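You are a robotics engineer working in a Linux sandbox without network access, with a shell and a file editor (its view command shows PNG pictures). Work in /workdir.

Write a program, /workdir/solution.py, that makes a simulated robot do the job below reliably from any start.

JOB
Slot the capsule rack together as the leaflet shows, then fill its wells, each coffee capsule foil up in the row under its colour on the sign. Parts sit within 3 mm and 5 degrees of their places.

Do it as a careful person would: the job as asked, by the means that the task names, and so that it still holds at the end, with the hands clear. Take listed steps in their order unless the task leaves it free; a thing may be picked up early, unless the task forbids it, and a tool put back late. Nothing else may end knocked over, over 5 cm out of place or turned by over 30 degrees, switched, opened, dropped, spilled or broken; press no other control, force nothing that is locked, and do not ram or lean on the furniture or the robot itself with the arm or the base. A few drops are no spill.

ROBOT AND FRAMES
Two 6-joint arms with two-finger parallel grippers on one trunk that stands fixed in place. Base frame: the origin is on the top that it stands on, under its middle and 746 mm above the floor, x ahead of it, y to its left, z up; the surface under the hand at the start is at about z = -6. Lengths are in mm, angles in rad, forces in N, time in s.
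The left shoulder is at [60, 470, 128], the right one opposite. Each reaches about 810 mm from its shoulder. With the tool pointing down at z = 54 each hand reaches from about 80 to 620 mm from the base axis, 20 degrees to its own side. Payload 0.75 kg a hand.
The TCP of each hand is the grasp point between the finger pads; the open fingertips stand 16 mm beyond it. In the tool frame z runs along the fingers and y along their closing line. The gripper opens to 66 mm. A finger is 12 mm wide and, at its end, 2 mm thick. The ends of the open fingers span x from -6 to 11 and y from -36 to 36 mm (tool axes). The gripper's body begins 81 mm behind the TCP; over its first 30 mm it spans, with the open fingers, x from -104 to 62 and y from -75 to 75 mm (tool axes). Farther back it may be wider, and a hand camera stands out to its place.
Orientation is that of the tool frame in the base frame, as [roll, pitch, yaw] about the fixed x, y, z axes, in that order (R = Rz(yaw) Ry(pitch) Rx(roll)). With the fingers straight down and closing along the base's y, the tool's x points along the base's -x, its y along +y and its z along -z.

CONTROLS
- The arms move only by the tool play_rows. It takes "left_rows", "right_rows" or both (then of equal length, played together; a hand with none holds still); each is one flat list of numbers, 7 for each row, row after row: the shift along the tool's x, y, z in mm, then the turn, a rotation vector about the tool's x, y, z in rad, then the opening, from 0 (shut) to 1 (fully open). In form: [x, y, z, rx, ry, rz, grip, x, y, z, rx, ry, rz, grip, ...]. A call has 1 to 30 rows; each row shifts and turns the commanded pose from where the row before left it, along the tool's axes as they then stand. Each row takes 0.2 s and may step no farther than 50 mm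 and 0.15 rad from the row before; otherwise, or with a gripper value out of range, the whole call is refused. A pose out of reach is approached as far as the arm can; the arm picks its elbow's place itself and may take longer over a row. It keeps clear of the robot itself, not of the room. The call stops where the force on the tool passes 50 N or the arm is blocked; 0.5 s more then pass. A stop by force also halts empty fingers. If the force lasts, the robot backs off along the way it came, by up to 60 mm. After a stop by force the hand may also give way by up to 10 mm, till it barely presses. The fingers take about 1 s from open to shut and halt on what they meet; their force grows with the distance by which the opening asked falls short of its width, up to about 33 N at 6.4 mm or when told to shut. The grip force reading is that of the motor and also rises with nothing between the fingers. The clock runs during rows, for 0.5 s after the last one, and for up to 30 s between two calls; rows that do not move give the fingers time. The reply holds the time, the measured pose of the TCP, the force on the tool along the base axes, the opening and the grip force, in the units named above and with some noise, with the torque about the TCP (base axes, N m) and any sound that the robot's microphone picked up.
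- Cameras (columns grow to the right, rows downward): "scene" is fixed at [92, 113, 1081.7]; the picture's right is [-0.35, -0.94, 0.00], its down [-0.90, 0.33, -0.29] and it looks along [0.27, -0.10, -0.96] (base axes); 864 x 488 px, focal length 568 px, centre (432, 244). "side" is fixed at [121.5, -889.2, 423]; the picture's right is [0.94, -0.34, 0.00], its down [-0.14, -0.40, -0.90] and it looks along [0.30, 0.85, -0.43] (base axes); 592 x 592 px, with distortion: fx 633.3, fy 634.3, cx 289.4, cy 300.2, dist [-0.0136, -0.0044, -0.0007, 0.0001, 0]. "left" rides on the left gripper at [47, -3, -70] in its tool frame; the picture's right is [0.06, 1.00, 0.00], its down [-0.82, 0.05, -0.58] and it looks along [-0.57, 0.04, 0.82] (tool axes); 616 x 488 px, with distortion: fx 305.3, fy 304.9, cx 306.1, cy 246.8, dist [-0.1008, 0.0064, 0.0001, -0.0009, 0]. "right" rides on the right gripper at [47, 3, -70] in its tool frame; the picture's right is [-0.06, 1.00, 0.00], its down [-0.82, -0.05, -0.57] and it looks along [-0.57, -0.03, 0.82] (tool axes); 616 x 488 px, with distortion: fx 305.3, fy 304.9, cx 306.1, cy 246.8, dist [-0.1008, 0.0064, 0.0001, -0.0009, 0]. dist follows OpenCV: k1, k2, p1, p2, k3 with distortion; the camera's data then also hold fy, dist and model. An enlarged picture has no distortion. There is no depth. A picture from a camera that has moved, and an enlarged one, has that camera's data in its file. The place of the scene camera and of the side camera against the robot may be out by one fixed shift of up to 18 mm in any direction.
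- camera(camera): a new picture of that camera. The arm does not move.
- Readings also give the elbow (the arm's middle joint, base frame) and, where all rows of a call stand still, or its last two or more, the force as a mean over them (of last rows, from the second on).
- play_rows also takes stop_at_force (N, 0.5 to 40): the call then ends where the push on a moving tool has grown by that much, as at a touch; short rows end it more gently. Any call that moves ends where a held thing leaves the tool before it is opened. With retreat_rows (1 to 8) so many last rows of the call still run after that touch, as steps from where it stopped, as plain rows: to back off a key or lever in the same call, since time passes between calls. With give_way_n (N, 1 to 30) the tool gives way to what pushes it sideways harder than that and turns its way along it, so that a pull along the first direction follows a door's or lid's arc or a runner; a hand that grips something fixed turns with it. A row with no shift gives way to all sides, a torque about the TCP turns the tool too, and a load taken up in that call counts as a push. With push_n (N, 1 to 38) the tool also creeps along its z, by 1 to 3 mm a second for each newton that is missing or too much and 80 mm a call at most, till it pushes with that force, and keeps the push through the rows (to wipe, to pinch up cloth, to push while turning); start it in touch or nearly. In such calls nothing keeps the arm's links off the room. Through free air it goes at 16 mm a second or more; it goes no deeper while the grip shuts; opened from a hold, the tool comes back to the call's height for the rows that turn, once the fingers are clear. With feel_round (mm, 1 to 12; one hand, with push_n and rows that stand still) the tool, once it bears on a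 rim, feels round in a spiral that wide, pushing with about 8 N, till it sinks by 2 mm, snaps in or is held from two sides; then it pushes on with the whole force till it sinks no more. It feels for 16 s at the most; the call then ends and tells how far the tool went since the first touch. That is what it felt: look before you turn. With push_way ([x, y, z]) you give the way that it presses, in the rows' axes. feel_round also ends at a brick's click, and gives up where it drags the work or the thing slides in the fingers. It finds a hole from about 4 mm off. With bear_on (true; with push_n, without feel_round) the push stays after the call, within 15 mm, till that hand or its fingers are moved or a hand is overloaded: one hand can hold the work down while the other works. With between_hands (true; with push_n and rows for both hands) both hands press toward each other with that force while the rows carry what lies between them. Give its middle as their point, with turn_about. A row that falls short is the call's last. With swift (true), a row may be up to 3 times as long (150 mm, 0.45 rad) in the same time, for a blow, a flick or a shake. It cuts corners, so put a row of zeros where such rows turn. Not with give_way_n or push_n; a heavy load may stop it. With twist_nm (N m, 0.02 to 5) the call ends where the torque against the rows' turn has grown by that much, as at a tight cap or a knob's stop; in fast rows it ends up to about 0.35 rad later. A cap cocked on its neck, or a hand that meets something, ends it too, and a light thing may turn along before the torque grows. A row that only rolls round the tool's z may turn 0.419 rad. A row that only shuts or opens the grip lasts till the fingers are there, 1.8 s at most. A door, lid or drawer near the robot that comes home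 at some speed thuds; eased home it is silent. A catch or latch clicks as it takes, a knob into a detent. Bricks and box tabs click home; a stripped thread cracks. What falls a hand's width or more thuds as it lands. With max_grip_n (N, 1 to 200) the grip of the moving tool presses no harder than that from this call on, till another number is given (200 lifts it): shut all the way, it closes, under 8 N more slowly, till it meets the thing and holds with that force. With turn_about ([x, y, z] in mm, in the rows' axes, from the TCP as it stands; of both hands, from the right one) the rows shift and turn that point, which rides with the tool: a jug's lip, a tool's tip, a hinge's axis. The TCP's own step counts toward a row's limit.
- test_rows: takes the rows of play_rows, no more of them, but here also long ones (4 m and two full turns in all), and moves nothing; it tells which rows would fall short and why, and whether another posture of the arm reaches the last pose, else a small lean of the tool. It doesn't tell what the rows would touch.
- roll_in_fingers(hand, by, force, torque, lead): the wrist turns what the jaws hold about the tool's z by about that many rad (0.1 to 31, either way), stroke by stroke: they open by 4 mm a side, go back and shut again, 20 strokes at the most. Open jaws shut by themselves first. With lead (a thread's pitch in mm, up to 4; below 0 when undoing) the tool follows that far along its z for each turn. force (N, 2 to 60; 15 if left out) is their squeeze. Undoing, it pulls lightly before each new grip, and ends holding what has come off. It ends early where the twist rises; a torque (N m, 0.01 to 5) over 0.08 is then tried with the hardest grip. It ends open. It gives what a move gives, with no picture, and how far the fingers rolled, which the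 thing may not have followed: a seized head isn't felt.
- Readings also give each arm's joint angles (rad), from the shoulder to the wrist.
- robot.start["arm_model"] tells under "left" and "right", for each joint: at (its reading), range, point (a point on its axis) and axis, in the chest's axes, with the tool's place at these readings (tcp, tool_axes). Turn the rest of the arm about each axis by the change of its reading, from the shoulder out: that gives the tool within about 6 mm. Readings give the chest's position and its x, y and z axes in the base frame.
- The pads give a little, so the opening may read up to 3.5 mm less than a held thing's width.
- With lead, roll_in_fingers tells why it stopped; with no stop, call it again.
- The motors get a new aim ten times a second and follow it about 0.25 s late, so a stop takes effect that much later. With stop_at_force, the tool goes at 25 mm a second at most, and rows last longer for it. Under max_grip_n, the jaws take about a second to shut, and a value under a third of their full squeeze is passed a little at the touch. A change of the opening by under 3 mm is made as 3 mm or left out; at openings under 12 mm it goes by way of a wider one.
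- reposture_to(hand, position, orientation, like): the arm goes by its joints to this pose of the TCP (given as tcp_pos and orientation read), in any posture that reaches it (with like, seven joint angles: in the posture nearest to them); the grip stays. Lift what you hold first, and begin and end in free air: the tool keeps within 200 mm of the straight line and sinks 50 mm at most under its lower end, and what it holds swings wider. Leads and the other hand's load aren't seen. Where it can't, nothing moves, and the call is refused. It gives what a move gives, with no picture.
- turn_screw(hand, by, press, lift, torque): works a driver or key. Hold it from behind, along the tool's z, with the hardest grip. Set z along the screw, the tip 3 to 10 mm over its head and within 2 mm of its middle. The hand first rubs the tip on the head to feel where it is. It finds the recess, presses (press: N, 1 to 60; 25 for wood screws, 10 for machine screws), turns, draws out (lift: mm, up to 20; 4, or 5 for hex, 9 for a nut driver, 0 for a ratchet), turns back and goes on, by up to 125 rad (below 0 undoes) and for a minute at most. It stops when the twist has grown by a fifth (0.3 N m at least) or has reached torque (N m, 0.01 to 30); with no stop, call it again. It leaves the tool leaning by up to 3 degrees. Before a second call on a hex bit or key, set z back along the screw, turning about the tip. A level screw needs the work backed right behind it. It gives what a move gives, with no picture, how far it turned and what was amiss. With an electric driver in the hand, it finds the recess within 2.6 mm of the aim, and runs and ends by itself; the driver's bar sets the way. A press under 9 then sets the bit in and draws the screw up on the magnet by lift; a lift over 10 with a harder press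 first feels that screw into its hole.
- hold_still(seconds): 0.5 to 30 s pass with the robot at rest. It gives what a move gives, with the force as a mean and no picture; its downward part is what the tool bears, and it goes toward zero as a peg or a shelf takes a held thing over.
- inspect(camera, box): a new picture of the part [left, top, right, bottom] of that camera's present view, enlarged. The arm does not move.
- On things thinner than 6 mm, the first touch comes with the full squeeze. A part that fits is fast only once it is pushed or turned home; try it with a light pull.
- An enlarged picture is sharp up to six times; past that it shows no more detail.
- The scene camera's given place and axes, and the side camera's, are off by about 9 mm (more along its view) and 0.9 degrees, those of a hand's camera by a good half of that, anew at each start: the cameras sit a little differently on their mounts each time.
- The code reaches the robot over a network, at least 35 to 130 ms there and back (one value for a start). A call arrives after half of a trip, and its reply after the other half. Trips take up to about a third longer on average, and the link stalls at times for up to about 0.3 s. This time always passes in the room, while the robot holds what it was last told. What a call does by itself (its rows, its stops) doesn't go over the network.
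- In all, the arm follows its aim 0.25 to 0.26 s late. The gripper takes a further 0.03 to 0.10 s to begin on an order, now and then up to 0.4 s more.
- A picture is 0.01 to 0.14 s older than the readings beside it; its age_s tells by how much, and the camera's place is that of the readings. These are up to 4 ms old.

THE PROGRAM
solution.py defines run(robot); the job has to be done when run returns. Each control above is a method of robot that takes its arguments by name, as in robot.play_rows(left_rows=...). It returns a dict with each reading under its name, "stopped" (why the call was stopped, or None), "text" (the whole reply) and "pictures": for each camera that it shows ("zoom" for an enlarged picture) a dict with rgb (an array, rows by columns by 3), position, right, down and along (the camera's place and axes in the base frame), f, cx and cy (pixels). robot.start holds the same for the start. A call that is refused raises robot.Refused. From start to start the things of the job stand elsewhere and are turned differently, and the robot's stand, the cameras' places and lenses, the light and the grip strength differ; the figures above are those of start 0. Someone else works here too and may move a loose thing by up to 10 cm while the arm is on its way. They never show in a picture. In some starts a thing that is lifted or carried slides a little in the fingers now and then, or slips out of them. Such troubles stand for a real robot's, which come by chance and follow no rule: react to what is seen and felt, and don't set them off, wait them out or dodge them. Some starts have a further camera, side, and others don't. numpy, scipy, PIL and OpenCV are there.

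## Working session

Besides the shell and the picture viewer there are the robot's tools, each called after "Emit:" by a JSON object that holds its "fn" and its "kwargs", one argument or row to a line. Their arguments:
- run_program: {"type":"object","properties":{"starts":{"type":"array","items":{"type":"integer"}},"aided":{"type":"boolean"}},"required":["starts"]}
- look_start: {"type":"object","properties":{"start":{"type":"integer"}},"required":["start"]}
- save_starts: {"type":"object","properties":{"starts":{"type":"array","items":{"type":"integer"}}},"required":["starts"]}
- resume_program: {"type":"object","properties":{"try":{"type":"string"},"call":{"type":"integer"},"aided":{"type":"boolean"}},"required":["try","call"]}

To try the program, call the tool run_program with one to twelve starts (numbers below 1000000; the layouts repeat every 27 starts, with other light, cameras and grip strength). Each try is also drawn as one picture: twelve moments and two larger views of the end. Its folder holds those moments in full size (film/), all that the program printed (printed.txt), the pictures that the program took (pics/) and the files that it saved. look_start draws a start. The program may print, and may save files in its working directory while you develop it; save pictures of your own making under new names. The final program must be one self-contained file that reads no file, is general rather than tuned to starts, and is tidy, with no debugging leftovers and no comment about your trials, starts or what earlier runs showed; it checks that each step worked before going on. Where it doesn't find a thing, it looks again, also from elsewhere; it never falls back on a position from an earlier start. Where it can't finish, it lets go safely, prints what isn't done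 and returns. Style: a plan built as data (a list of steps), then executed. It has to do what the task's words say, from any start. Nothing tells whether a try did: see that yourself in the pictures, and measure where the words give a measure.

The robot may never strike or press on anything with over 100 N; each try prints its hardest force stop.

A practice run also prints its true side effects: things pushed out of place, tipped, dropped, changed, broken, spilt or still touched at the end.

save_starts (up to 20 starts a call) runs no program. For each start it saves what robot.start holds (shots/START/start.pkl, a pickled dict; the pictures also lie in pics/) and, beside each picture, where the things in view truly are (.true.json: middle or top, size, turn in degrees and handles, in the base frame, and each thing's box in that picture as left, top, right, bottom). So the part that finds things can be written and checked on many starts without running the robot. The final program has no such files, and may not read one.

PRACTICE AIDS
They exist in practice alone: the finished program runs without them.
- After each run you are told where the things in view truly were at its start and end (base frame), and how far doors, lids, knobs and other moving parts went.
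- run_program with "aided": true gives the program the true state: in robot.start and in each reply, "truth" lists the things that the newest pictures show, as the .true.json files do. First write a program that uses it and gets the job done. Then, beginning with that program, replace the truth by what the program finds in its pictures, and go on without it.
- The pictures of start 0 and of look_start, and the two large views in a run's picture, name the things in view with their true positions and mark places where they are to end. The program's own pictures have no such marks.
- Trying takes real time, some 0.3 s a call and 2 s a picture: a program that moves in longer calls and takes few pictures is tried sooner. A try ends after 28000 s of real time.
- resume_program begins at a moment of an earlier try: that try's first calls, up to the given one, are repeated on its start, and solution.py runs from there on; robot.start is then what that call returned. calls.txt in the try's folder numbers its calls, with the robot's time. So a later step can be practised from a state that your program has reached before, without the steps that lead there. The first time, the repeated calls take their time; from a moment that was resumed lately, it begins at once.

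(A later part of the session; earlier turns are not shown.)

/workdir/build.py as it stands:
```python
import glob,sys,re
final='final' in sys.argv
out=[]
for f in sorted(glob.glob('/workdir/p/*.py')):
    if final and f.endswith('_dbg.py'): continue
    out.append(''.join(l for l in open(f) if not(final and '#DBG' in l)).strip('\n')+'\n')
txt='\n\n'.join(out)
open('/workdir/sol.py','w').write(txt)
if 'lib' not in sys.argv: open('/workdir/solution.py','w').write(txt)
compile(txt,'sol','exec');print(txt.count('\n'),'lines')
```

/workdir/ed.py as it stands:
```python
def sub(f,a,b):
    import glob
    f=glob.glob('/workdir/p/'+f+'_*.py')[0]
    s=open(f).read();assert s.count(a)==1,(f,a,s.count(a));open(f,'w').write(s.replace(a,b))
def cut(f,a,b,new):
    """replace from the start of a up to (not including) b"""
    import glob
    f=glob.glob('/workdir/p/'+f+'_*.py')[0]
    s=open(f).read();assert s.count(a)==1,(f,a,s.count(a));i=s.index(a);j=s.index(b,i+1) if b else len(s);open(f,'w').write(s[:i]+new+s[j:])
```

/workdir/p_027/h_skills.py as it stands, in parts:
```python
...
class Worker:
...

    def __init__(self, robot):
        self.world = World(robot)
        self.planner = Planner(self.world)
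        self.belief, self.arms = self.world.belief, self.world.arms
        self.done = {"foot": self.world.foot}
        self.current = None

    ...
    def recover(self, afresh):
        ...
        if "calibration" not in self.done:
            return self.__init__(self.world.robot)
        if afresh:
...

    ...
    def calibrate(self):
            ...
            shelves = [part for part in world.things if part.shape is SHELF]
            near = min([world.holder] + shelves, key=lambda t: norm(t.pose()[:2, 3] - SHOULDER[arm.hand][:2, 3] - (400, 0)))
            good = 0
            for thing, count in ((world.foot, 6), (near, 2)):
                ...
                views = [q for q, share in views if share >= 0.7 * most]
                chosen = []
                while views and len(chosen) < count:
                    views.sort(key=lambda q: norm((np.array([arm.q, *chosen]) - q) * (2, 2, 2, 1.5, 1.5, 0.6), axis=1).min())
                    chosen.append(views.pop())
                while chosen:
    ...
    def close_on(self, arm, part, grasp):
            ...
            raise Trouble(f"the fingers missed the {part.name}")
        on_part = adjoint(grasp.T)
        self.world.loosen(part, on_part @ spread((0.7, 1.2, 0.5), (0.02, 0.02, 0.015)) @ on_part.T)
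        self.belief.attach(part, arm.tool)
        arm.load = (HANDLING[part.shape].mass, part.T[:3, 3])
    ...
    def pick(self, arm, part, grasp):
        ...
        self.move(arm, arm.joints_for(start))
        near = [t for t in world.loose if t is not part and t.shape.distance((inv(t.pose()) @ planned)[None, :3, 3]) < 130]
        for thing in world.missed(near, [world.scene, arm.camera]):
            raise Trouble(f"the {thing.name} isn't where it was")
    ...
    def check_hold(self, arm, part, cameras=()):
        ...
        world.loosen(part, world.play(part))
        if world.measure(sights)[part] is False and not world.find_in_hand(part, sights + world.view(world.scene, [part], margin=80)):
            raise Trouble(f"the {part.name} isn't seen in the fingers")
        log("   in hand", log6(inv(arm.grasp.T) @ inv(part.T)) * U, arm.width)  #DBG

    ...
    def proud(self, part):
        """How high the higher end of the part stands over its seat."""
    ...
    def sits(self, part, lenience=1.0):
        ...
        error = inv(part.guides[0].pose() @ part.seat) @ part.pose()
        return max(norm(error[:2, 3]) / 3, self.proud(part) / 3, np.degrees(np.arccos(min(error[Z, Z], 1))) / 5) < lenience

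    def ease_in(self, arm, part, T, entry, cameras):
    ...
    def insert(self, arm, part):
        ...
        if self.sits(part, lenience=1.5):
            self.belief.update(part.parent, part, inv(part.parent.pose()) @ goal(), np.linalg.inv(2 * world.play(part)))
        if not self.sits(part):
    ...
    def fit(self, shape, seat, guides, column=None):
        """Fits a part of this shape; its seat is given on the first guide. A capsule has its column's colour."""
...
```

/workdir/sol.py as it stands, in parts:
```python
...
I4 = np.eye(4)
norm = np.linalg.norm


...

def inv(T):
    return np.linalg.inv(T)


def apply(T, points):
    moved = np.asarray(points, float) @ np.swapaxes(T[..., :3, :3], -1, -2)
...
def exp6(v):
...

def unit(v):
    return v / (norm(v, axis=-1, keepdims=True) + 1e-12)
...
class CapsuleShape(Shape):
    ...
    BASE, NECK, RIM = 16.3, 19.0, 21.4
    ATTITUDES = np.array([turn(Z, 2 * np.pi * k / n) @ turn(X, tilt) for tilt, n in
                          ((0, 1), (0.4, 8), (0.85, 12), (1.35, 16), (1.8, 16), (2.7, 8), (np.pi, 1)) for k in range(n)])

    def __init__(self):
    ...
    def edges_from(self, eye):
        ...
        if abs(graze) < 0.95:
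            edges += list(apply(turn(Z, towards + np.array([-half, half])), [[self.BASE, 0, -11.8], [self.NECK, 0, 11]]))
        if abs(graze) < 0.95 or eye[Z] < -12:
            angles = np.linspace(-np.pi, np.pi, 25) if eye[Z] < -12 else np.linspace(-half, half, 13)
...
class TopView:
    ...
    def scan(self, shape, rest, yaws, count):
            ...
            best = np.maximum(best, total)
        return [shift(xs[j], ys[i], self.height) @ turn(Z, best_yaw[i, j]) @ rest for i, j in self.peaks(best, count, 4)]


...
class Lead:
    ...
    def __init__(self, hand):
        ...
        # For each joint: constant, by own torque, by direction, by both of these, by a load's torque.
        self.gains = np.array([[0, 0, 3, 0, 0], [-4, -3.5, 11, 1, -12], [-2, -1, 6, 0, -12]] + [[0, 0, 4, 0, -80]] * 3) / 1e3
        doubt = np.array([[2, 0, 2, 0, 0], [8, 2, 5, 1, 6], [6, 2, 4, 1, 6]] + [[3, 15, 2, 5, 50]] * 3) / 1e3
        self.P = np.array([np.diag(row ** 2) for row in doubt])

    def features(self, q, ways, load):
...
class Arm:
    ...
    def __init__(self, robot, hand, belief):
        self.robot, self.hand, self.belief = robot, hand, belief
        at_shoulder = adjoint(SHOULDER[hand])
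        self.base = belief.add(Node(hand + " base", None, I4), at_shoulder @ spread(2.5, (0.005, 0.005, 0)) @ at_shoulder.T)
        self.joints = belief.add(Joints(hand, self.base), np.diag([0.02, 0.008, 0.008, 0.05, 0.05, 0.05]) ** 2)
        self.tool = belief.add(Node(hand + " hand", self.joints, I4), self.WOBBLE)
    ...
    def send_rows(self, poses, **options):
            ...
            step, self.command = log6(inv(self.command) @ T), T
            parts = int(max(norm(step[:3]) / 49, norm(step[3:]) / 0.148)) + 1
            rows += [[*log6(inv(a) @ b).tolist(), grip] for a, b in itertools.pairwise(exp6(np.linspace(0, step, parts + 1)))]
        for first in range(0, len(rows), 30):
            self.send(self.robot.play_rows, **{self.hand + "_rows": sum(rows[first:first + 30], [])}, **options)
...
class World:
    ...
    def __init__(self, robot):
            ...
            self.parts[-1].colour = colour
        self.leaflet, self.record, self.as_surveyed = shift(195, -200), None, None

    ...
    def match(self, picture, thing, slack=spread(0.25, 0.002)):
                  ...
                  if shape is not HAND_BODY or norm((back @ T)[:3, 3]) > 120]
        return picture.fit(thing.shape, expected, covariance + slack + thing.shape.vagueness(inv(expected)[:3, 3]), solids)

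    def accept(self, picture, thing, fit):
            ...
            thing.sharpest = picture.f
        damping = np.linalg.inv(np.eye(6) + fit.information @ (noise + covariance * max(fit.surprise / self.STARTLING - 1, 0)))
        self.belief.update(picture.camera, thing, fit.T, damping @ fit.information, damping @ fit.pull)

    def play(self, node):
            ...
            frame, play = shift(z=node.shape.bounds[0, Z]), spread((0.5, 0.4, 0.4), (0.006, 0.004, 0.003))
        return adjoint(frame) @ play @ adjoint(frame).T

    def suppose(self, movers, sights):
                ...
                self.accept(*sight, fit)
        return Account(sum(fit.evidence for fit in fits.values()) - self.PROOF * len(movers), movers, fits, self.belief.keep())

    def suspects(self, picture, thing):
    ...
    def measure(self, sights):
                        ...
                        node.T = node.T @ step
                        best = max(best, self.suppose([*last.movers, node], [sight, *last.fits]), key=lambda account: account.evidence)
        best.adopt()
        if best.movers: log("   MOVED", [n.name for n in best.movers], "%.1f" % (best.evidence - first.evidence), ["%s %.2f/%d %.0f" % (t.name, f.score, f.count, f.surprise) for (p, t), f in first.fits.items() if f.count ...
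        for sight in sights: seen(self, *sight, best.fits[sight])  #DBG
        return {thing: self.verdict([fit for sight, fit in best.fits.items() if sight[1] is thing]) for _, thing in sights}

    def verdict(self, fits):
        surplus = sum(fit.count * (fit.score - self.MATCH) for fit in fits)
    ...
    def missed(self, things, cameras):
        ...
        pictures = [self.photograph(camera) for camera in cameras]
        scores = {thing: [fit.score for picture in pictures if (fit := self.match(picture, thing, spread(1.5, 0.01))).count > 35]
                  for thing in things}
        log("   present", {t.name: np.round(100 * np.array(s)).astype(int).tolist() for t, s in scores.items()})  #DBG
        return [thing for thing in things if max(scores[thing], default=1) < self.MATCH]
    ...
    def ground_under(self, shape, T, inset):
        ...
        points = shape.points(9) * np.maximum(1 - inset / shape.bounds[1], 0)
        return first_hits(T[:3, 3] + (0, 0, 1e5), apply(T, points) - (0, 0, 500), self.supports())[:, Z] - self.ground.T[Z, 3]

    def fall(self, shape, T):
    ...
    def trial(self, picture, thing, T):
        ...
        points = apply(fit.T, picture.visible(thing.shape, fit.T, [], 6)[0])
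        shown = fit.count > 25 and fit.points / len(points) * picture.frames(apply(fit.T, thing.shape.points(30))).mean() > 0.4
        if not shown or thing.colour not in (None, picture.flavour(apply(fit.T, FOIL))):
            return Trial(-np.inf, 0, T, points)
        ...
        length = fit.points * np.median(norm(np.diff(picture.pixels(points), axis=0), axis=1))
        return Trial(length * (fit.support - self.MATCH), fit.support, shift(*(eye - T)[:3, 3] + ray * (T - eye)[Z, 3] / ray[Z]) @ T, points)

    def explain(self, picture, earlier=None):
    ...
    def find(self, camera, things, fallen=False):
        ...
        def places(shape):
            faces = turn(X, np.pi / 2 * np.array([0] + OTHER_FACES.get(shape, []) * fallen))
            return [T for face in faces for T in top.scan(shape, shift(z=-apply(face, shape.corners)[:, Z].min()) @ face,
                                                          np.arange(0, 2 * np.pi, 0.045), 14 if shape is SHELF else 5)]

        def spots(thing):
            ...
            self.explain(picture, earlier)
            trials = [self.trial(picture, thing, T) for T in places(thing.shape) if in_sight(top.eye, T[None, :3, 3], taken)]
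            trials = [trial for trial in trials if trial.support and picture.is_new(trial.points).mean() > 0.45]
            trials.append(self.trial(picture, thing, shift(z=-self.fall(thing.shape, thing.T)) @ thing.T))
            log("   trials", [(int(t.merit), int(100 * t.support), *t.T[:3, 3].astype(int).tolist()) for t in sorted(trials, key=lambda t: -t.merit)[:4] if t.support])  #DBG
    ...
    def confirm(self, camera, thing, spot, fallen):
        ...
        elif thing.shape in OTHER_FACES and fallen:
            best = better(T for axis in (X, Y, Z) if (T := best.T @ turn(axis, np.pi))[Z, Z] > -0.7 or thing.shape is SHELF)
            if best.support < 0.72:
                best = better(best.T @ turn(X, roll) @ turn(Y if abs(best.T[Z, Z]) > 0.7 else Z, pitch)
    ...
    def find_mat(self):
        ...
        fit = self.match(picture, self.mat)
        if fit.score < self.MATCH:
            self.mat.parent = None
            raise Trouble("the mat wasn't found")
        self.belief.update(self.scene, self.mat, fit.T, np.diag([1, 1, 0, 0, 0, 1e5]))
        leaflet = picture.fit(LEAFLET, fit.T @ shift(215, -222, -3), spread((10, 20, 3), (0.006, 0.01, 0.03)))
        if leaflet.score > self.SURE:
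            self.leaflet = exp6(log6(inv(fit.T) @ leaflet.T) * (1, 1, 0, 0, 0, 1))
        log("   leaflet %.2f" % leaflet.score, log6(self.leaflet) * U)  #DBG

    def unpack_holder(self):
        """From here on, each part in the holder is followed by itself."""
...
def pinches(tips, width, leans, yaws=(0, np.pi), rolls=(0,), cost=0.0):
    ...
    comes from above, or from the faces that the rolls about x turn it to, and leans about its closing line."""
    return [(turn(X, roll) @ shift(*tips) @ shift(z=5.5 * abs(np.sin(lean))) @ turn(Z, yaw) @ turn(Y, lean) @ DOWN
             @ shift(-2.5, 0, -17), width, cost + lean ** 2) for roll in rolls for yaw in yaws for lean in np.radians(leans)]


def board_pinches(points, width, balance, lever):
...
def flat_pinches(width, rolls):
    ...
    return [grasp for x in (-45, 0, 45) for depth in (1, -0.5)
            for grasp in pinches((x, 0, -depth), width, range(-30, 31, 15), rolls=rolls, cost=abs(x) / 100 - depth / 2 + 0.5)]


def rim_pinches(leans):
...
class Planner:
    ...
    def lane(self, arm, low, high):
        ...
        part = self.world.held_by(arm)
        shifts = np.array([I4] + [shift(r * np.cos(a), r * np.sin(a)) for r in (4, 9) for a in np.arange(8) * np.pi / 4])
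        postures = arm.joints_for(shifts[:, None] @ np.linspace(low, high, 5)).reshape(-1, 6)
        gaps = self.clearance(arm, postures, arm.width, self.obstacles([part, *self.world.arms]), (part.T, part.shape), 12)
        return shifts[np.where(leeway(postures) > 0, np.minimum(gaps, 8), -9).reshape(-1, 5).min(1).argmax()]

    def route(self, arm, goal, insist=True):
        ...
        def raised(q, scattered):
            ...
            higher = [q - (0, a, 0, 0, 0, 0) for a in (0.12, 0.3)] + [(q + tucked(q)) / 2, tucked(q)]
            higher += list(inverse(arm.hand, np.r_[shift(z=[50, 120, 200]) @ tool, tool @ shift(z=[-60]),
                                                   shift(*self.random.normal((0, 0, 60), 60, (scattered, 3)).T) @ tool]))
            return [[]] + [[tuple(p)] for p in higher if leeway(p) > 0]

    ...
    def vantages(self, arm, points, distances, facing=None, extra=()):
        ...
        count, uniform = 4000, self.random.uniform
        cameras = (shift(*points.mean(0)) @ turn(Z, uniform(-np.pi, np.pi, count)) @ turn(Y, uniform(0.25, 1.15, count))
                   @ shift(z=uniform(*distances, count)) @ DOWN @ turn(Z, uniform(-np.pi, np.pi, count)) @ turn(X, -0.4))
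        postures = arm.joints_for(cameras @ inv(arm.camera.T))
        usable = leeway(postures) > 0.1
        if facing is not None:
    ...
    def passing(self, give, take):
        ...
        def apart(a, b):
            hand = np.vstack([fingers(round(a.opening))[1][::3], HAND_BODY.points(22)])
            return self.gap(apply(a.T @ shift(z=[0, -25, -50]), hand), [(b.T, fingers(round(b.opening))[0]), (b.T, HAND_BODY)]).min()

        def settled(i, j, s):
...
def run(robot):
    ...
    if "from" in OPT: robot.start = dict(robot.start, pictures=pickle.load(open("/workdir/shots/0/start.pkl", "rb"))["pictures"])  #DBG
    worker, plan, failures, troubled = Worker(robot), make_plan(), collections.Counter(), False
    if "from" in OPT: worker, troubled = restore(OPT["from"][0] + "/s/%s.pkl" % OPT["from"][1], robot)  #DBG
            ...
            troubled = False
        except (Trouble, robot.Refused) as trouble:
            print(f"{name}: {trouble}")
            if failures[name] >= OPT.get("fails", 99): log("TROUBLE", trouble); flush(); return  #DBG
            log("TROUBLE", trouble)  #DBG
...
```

```bash
cd /workdir && cat > e4.py <<'E'
from ed import *
sub('b','''    ATTITUDES = np.array([turn(Z, 2 * np.pi * k / n) @ turn(X, tilt) for tilt, n in
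                          ((0, 1), (0.4, 8), (0.85, 12), (1.35, 16), (1.8, 16), (2.7, 8), (np.pi, 1)) for k in range(n)])
''','''    TILTS = (0, 1), (0.4, 8), (0.85, 12), (1.35, 16), (1.8, 16), (2.7, 8), (np.pi, 1)
    ATTITUDES = np.array([turn(Z, 2 * np.pi * k / n) @ turn(X, tilt) for tilt, n in TILTS for k in range(n)])
''')
sub('b','''            edges += list(apply(turn(Z, towards + np.array([-half, half])), [[self.BASE, 0, -11.8], [self.NECK, 0, 11]]))
''','''            flank = [[self.BASE, 0, -11.8], [self.NECK, 0, 11]]
            edges += list(apply(turn(Z, towards + np.array([-half, half])), flank))
''')
sub('d','''        return [shift(xs[j], ys[i], self.height) @ turn(Z, best_yaw[i, j]) @ rest for i, j in self.peaks(best, count, 4)]''',
'''        return [shift(xs[j], ys[i], self.height) @ turn(Z, best_yaw[i, j]) @ rest
                for i, j in self.peaks(best, count, 4)]''')
sub('e','''        self.gains = np.array([[0, 0, 3, 0, 0], [-4, -3.5, 11, 1, -12], [-2, -1, 6, 0, -12]] + [[0, 0, 4, 0, -80]] * 3) / 1e3
        doubt = np.array([[2, 0, 2, 0, 0], [8, 2, 5, 1, 6], [6, 2, 4, 1, 6]] + [[3, 15, 2, 5, 50]] * 3) / 1e3
        self.P = np.array([np.diag(row ** 2) for row in doubt])
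''','''        gains = [[0, 0, 3, 0, 0], [-4, -3.5, 11, 1, -12], [-2, -1, 6, 0, -12]] + [[0, 0, 4, 0, -80]] * 3
        doubt = [[2, 0, 2, 0, 0], [8, 2, 5, 1, 6], [6, 2, 4, 1, 6]] + [[3, 15, 2, 5, 50]] * 3
        self.gains, self.P = np.array(gains) / 1e3, np.array([np.diag(row) / 1e3 for row in doubt]) ** 2
''')
sub('e','''        at_shoulder = adjoint(SHOULDER[hand])
        self.base = belief.add(Node(hand + " base", None, I4), at_shoulder @ spread(2.5, (0.005, 0.005, 0)) @ at_shoulder.T)
''','''        self.base = belief.add(Node(hand + " base", None, I4), about(SHOULDER[hand], spread(2.5, (0.005, 0.005, 0))))
''')
sub('a','''def unit(v):''','''def about(T, covariance):
    """The covariance of a pose that is uncertain by so much about the frame T on it."""
    return adjoint(T) @ covariance @ adjoint(T).T


def unit(v):''')
sub('f','''        return adjoint(frame) @ play @ adjoint(frame).T''','''        return about(frame, play)''')
sub('h','''        on_part = adjoint(grasp.T)
        self.world.loosen(part, on_part @ spread((0.7, 1.2, 0.5), (0.02, 0.02, 0.015)) @ on_part.T)
''','''        self.world.loosen(part, about(grasp.T, spread((0.7, 1.2, 0.5), (0.02, 0.02, 0.015))))
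''')
sub('e','''            parts = int(max(norm(step[:3]) / 49, norm(step[3:]) / 0.148)) + 1
            rows += [[*log6(inv(a) @ b).tolist(), grip] for a, b in itertools.pairwise(exp6(np.linspace(0, step, parts + 1)))]
''','''            stages = exp6(np.linspace(0, step, 2 + int(max(norm(step[:3]) / 49, norm(step[3:]) / 0.148))))
            rows += [[*log6(inv(a) @ b).tolist(), grip] for a, b in itertools.pairwise(stages)]
''')
sub('f','''        return picture.fit(thing.shape, expected, covariance + slack + thing.shape.vagueness(inv(expected)[:3, 3]), solids)
''','''        covariance += slack + thing.shape.vagueness(inv(expected)[:3, 3])
        return picture.fit(thing.shape, expected, covariance, solids)
''')
sub('f','''        damping = np.linalg.inv(np.eye(6) + fit.information @ (noise + covariance * max(fit.surprise / self.STARTLING - 1, 0)))
''','''        noise += covariance * max(fit.surprise / self.STARTLING - 1, 0)
        damping = inv(np.eye(6) + fit.information @ noise)
''')
sub('f','''        return Account(sum(fit.evidence for fit in fits.values()) - self.PROOF * len(movers), movers, fits, self.belief.keep())
''','''        evidence = sum(fit.evidence for fit in fits.values()) - self.PROOF * len(movers)
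        return Account(evidence, movers, fits, self.belief.keep())
''')
sub('f','''                        best = max(best, self.suppose([*last.movers, node], [sight, *last.fits]), key=lambda account: account.evidence)
''','''                        other = self.suppose([*last.movers, node], [sight, *last.fits])
                        best = max(best, other, key=lambda account: account.evidence)
''')
sub('f','''        return {thing: self.verdict([fit for sight, fit in best.fits.items() if sight[1] is thing]) for _, thing in sights}
''','''        return {thing: self.verdict([fit for sight, fit in best.fits.items() if sight[1] is thing])
                for _, thing in sights}
''')
sub('f','''        scores = {thing: [fit.score for picture in pictures if (fit := self.match(picture, thing, spread(1.5, 0.01))).count > 35]
                  for thing in things}
''','''        fits = {thing: [self.match(picture, thing, spread(1.5, 0.01)) for picture in pictures] for thing in things}
        scores = {thing: [fit.score for fit in fits[thing] if fit.count > 35] for thing in things}
''')
sub('f','''        return first_hits(T[:3, 3] + (0, 0, 1e5), apply(T, points) - (0, 0, 500), self.supports())[:, Z] - self.ground.T[Z, 3]
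''','''        hits = first_hits(T[:3, 3] + (0, 0, 1e5), apply(T, points) - (0, 0, 500), self.supports())
        return hits[:, Z] - self.ground.T[Z, 3]
''')
sub('f','''        shown = fit.count > 25 and fit.points / len(points) * picture.frames(apply(fit.T, thing.shape.points(30))).mean() > 0.4
''','''        framed = picture.frames(apply(fit.T, thing.shape.points(30))).mean()
        shown = fit.count > 25 and framed * fit.points > 0.4 * len(points)
''')
sub('f','''        return Trial(length * (fit.support - self.MATCH), fit.support, shift(*(eye - T)[:3, 3] + ray * (T - eye)[Z, 3] / ray[Z]) @ T, points)
''','''        T = shift(*(eye - T)[:3, 3] + ray * (T - eye)[Z, 3] / ray[Z]) @ T
        return Trial(length * (fit.support - self.MATCH), fit.support, T, points)
''')
sub('f','''            return [T for face in faces for T in top.scan(shape, shift(z=-apply(face, shape.corners)[:, Z].min()) @ face,
                                                          np.arange(0, 2 * np.pi, 0.045), 14 if shape is SHELF else 5)]
''','''            rests = shift(z=-apply(faces, shape.corners)[..., Z].min(1)) @ faces
            yaws = np.arange(0, 2 * np.pi, 0.045)
            return [T for rest in rests for T in top.scan(shape, rest, yaws, 14 if shape is SHELF else 5)]
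''')
sub('f','''            trials = [self.trial(picture, thing, T) for T in places(thing.shape) if in_sight(top.eye, T[None, :3, 3], taken)]
''','''            trials = [self.trial(picture, thing, T) for T in places(thing.shape)
                      if in_sight(top.eye, T[None, :3, 3], taken)]
''')
sub('f','''            best = better(T for axis in (X, Y, Z) if (T := best.T @ turn(axis, np.pi))[Z, Z] > -0.7 or thing.shape is SHELF)
''','''            flips = [best.T @ turn(axis, np.pi) for axis in (X, Y, Z)]
            best = better(T for T in flips if T[Z, Z] > -0.7 or thing.shape is SHELF)
''')
sub('g','''    return [(turn(X, roll) @ shift(*tips) @ shift(z=5.5 * abs(np.sin(lean))) @ turn(Z, yaw) @ turn(Y, lean) @ DOWN
             @ shift(-2.5, 0, -17), width, cost + lean ** 2) for roll in rolls for yaw in yaws for lean in np.radians(leans)]
''','''    return [(turn(X, roll) @ shift(*tips) @ shift(z=5.5 * abs(np.sin(lean))) @ turn(Z, yaw) @ turn(Y, lean)
             @ DOWN @ shift(-2.5, 0, -17), width, cost + lean ** 2)
            for roll in rolls for yaw in yaws for lean in np.radians(leans)]
''')
sub('g','''            for grasp in pinches((x, 0, -depth), width, range(-30, 31, 15), rolls=rolls, cost=abs(x) / 100 - depth / 2 + 0.5)]
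''','''            for grasp in pinches((x, 0, -depth), width, range(-30, 31, 15), rolls=rolls,
                                 cost=abs(x) / 100 - depth / 2 + 0.5)]
''')
sub('g','''        shifts = np.array([I4] + [shift(r * np.cos(a), r * np.sin(a)) for r in (4, 9) for a in np.arange(8) * np.pi / 4])
''','''        solids, angles = self.obstacles([part, *self.world.arms]), np.arange(8) * np.pi / 4
        shifts = np.array([I4] + [shift(r * np.cos(a), r * np.sin(a)) for r in (4, 9) for a in angles])
''')
sub('g','''        gaps = self.clearance(arm, postures, arm.width, self.obstacles([part, *self.world.arms]), (part.T, part.shape), 12)
''','''        gaps = self.clearance(arm, postures, arm.width, solids, (part.T, part.shape), 12)
''')
sub('g','''            higher += list(inverse(arm.hand, np.r_[shift(z=[50, 120, 200]) @ tool, tool @ shift(z=[-60]),
                                                   shift(*self.random.normal((0, 0, 60), 60, (scattered, 3)).T) @ tool]))
''','''            around = shift(*self.random.normal((0, 0, 60), 60, (scattered, 3)).T) @ tool
            higher += list(inverse(arm.hand, np.r_[shift(z=[50, 120, 200]) @ tool, tool @ shift(z=[-60]), around]))
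''')
sub('g','''        cameras = (shift(*points.mean(0)) @ turn(Z, uniform(-np.pi, np.pi, count)) @ turn(Y, uniform(0.25, 1.15, count))
                   @ shift(z=uniform(*distances, count)) @ DOWN @ turn(Z, uniform(-np.pi, np.pi, count)) @ turn(X, -0.4))
''','''        cameras = (shift(*points.mean(0)) @ turn(Z, uniform(-np.pi, np.pi, count))
                   @ turn(Y, uniform(0.25, 1.15, count)) @ shift(z=uniform(*distances, count))
                   @ DOWN @ turn(Z, uniform(-np.pi, np.pi, count)) @ turn(X, -0.4))
''')
sub('g','''            return self.gap(apply(a.T @ shift(z=[0, -25, -50]), hand), [(b.T, fingers(round(b.opening))[0]), (b.T, HAND_BODY)]).min()
''','''            other = [(b.T, fingers(round(b.opening))[0]), (b.T, HAND_BODY)]
            return self.gap(apply(a.T @ shift(z=[0, -25, -50]), hand), other).min()
''')
sub('h','''            near = min([world.holder] + shelves, key=lambda t: norm(t.pose()[:2, 3] - SHOULDER[arm.hand][:2, 3] - (400, 0)))
''','''            ahead = SHOULDER[arm.hand] @ shift(400)
            near = min([world.holder] + shelves, key=lambda thing: norm((thing.pose() - ahead)[:2, 3]))
''')
sub('h','''                chosen = []
                while views and len(chosen) < count:
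                    views.sort(key=lambda q: norm((np.array([arm.q, *chosen]) - q) * (2, 2, 2, 1.5, 1.5, 0.6), axis=1).min())
''','''                chosen, weights = [], (2, 2, 2, 1.5, 1.5, 0.6)
                while views and len(chosen) < count:
                    views.sort(key=lambda q: norm((np.array([arm.q, *chosen]) - q) * weights, axis=1).min())
''')
sub('h','''        near = [t for t in world.loose if t is not part and t.shape.distance((inv(t.pose()) @ planned)[None, :3, 3]) < 130]
''','''        near = [thing for thing in world.loose
                if thing is not part and thing.shape.distance((inv(thing.pose()) @ planned)[None, :3, 3]) < 130]
''')
sub('h','''        if world.measure(sights)[part] is False and not world.find_in_hand(part, sights + world.view(world.scene, [part], margin=80)):
            raise Trouble(f"the {part.name} isn't seen in the fingers")
''','''        if world.measure(sights)[part] is False:
            if not world.find_in_hand(part, sights + world.view(world.scene, [part], margin=80)):
                raise Trouble(f"the {part.name} isn't seen in the fingers")
''')
sub('h','''        return max(norm(error[:2, 3]) / 3, self.proud(part) / 3, np.degrees(np.arccos(min(error[Z, Z], 1))) / 5) < lenience
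''','''        tilt = np.degrees(np.arccos(np.clip(error[Z, Z], -1, 1)))
        return max(norm(error[:2, 3]) / 3, self.proud(part) / 3, tilt / 5) < lenience
''')
# leaflet: no default place
sub('f','''        self.leaflet, self.record, self.as_surveyed = shift(195, -200), None, None''','''        self.leaflet = self.record = self.as_surveyed = None''')
sub('f','''        if fit.score < self.MATCH:
            self.mat.parent = None
            raise Trouble("the mat wasn't found")
        self.belief.update(self.scene, self.mat, fit.T, np.diag([1, 1, 0, 0, 0, 1e5]))
        leaflet = picture.fit(LEAFLET, fit.T @ shift(215, -222, -3), spread((10, 20, 3), (0.006, 0.01, 0.03)))
        if leaflet.score > self.SURE:
            self.leaflet = exp6(log6(inv(fit.T) @ leaflet.T) * (1, 1, 0, 0, 0, 1))
''','''        leaflet = picture.fit(LEAFLET, fit.T @ shift(215, -222, -3), spread((10, 20, 3), (0.006, 0.01, 0.03)))
        if min(fit.score, leaflet.score) < self.MATCH:
            raise Trouble("the mat with the leaflet behind it wasn't found")
        self.belief.update(self.scene, self.mat, fit.T, np.diag([1, 1, 0, 0, 0, 1e5]))
        self.leaflet = exp6(log6(inv(fit.T) @ leaflet.T) * (1, 1, 0, 0, 0, 1))
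''')
sub('h','''    def __init__(self, robot):
        self.world = World(robot)
''','''    def __init__(self, robot):
        self.begin(robot)

    def begin(self, robot):
        self.world = World(robot)
''')
sub('h','self.__init__(self.world.robot)','self.begin(self.world.robot)')
sub('a','''def inv(T):
    return np.linalg.inv(T)


''','')
sub('a','''norm = np.linalg.norm
''','''inv, norm = np.linalg.inv, np.linalg.norm
''')
E
python e4.py && sed -i 's/np\.linalg\.inv(/inv(/g' p/[b-i]*.py && python build.py && awk 'length($0) > 120 {print FILENAME": "length($0)": "$0}' p/[a-i]*.py | grep -v "#DBG" | cut -c1-200; cat t41.py; grep -n "for thing in self.search(missing)\|for thing in world.missed" -A1 p/h_skills.py
```

```text
2415 lines
from t21 import *
import sol
DBG['echo']=False
for r in sys.argv[1:]:
  for f in sorted(glob.glob(f'runs/{r}/layout.pkl')):
    run=f.split('/')[1];L=pickle.load(open(f,'rb'))
    n=max(int(l.split('#')[1].split()[0]) for l in open(f'runs/{run}/log.txt').read().split('calibration')[0].split('\n') if '#' in l)
    w=World(Rep(run,range(1,n+1)));t=time.time();N=[]
    sol.log=lambda *a:N.append(a) if a[0] in("   no","   found") else None
    for a in w.arms:a.joints.read(tucked([.9 if a.hand=="left" else -.9,0,0,0,0,0]))
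    m=w.find(w.scene,[w.foot,w.holder]);w.find_mat();m+=w.find(w.scene,w.parts[4:])
    A=L['foot']@inv(w.foot.pose())
    e=[min((norm((A@p.pose()-T)[:3,3]),norm((A@p.pose()-T)[:3,2])) for k,T in L.items() if k[:5]==p.name[:5]) for p in w.things]
    print(run,'%.0fs'%(time.time()-t),'missing',[x.name for x in m],'no',sum(a[0]=='   no' for a in N),'min',min(a[5] for a in N if a[0]!='   no'),'err',np.max(e,0),(log6(w.leaflet)*U)[[0,1,5]].round(),flush=True)
41:        for thing in self.search(missing):
42-            raise Trouble(f"the {thing.name} wasn't found")
--
251:        for thing in world.missed(near, [world.scene, arm.camera]):
252-            raise Trouble(f"the {thing.name} isn't where it was")
```

```bash
cd /workdir && python - <<'E'
from ed import *
sub('h','''        for thing in self.search(missing):
            raise Trouble(f"the {thing.name} wasn't found")
''','''        if missing := self.search(missing):
            raise Trouble(f"the {missing[0].name} wasn't found")
''')
sub('h','''        for thing in world.missed(near, [world.scene, arm.camera]):
            raise Trouble(f"the {thing.name} isn't where it was")
''','''        if gone := world.missed(near, [world.scene, arm.camera]):
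            raise Trouble(f"the {gone[0].name} isn't where it was")
''')
sub('i','''        except (Trouble, robot.Refused) as trouble:
            print(f"{name}: {trouble}")
''','''        except mishaps as trouble:
            print(f"{name}: {trouble}")
            if not isinstance(trouble, Trouble): import traceback; log(traceback.format_exc())  #DBG
''')
sub('i','''        except (Trouble, robot.Refused) as trouble:
            print(trouble)
''','''        except mishaps as trouble:
            print(f"standing back: {trouble}")
''')
sub('i','''    worker, plan, failures, troubled = Worker(robot)''','''    mishaps = (Trouble, robot.Refused, ArithmeticError, LookupError, ValueError)
    worker, plan, failures, troubled = Worker(robot)''')
E
python build.py && timeout 550 python t41.py '027_start24[2-5]'
```

```text
2417 lines
027_start242 15s missing [] no 2 min 0.68 err [1.42 0.01] [ 219. -201.  -27.]
027_start243 7s missing [] no 0 min 0.64 err [2.75 0.09] [ 224. -210.   29.]
027_start244 6s missing [] no 0 min 0.62 err [0.68 0.  ] [ 220. -222.   -4.]
027_start245 6s missing [] no 0 min 0.56 err [4.82 0.02] [ 208. -249.   18.]
```

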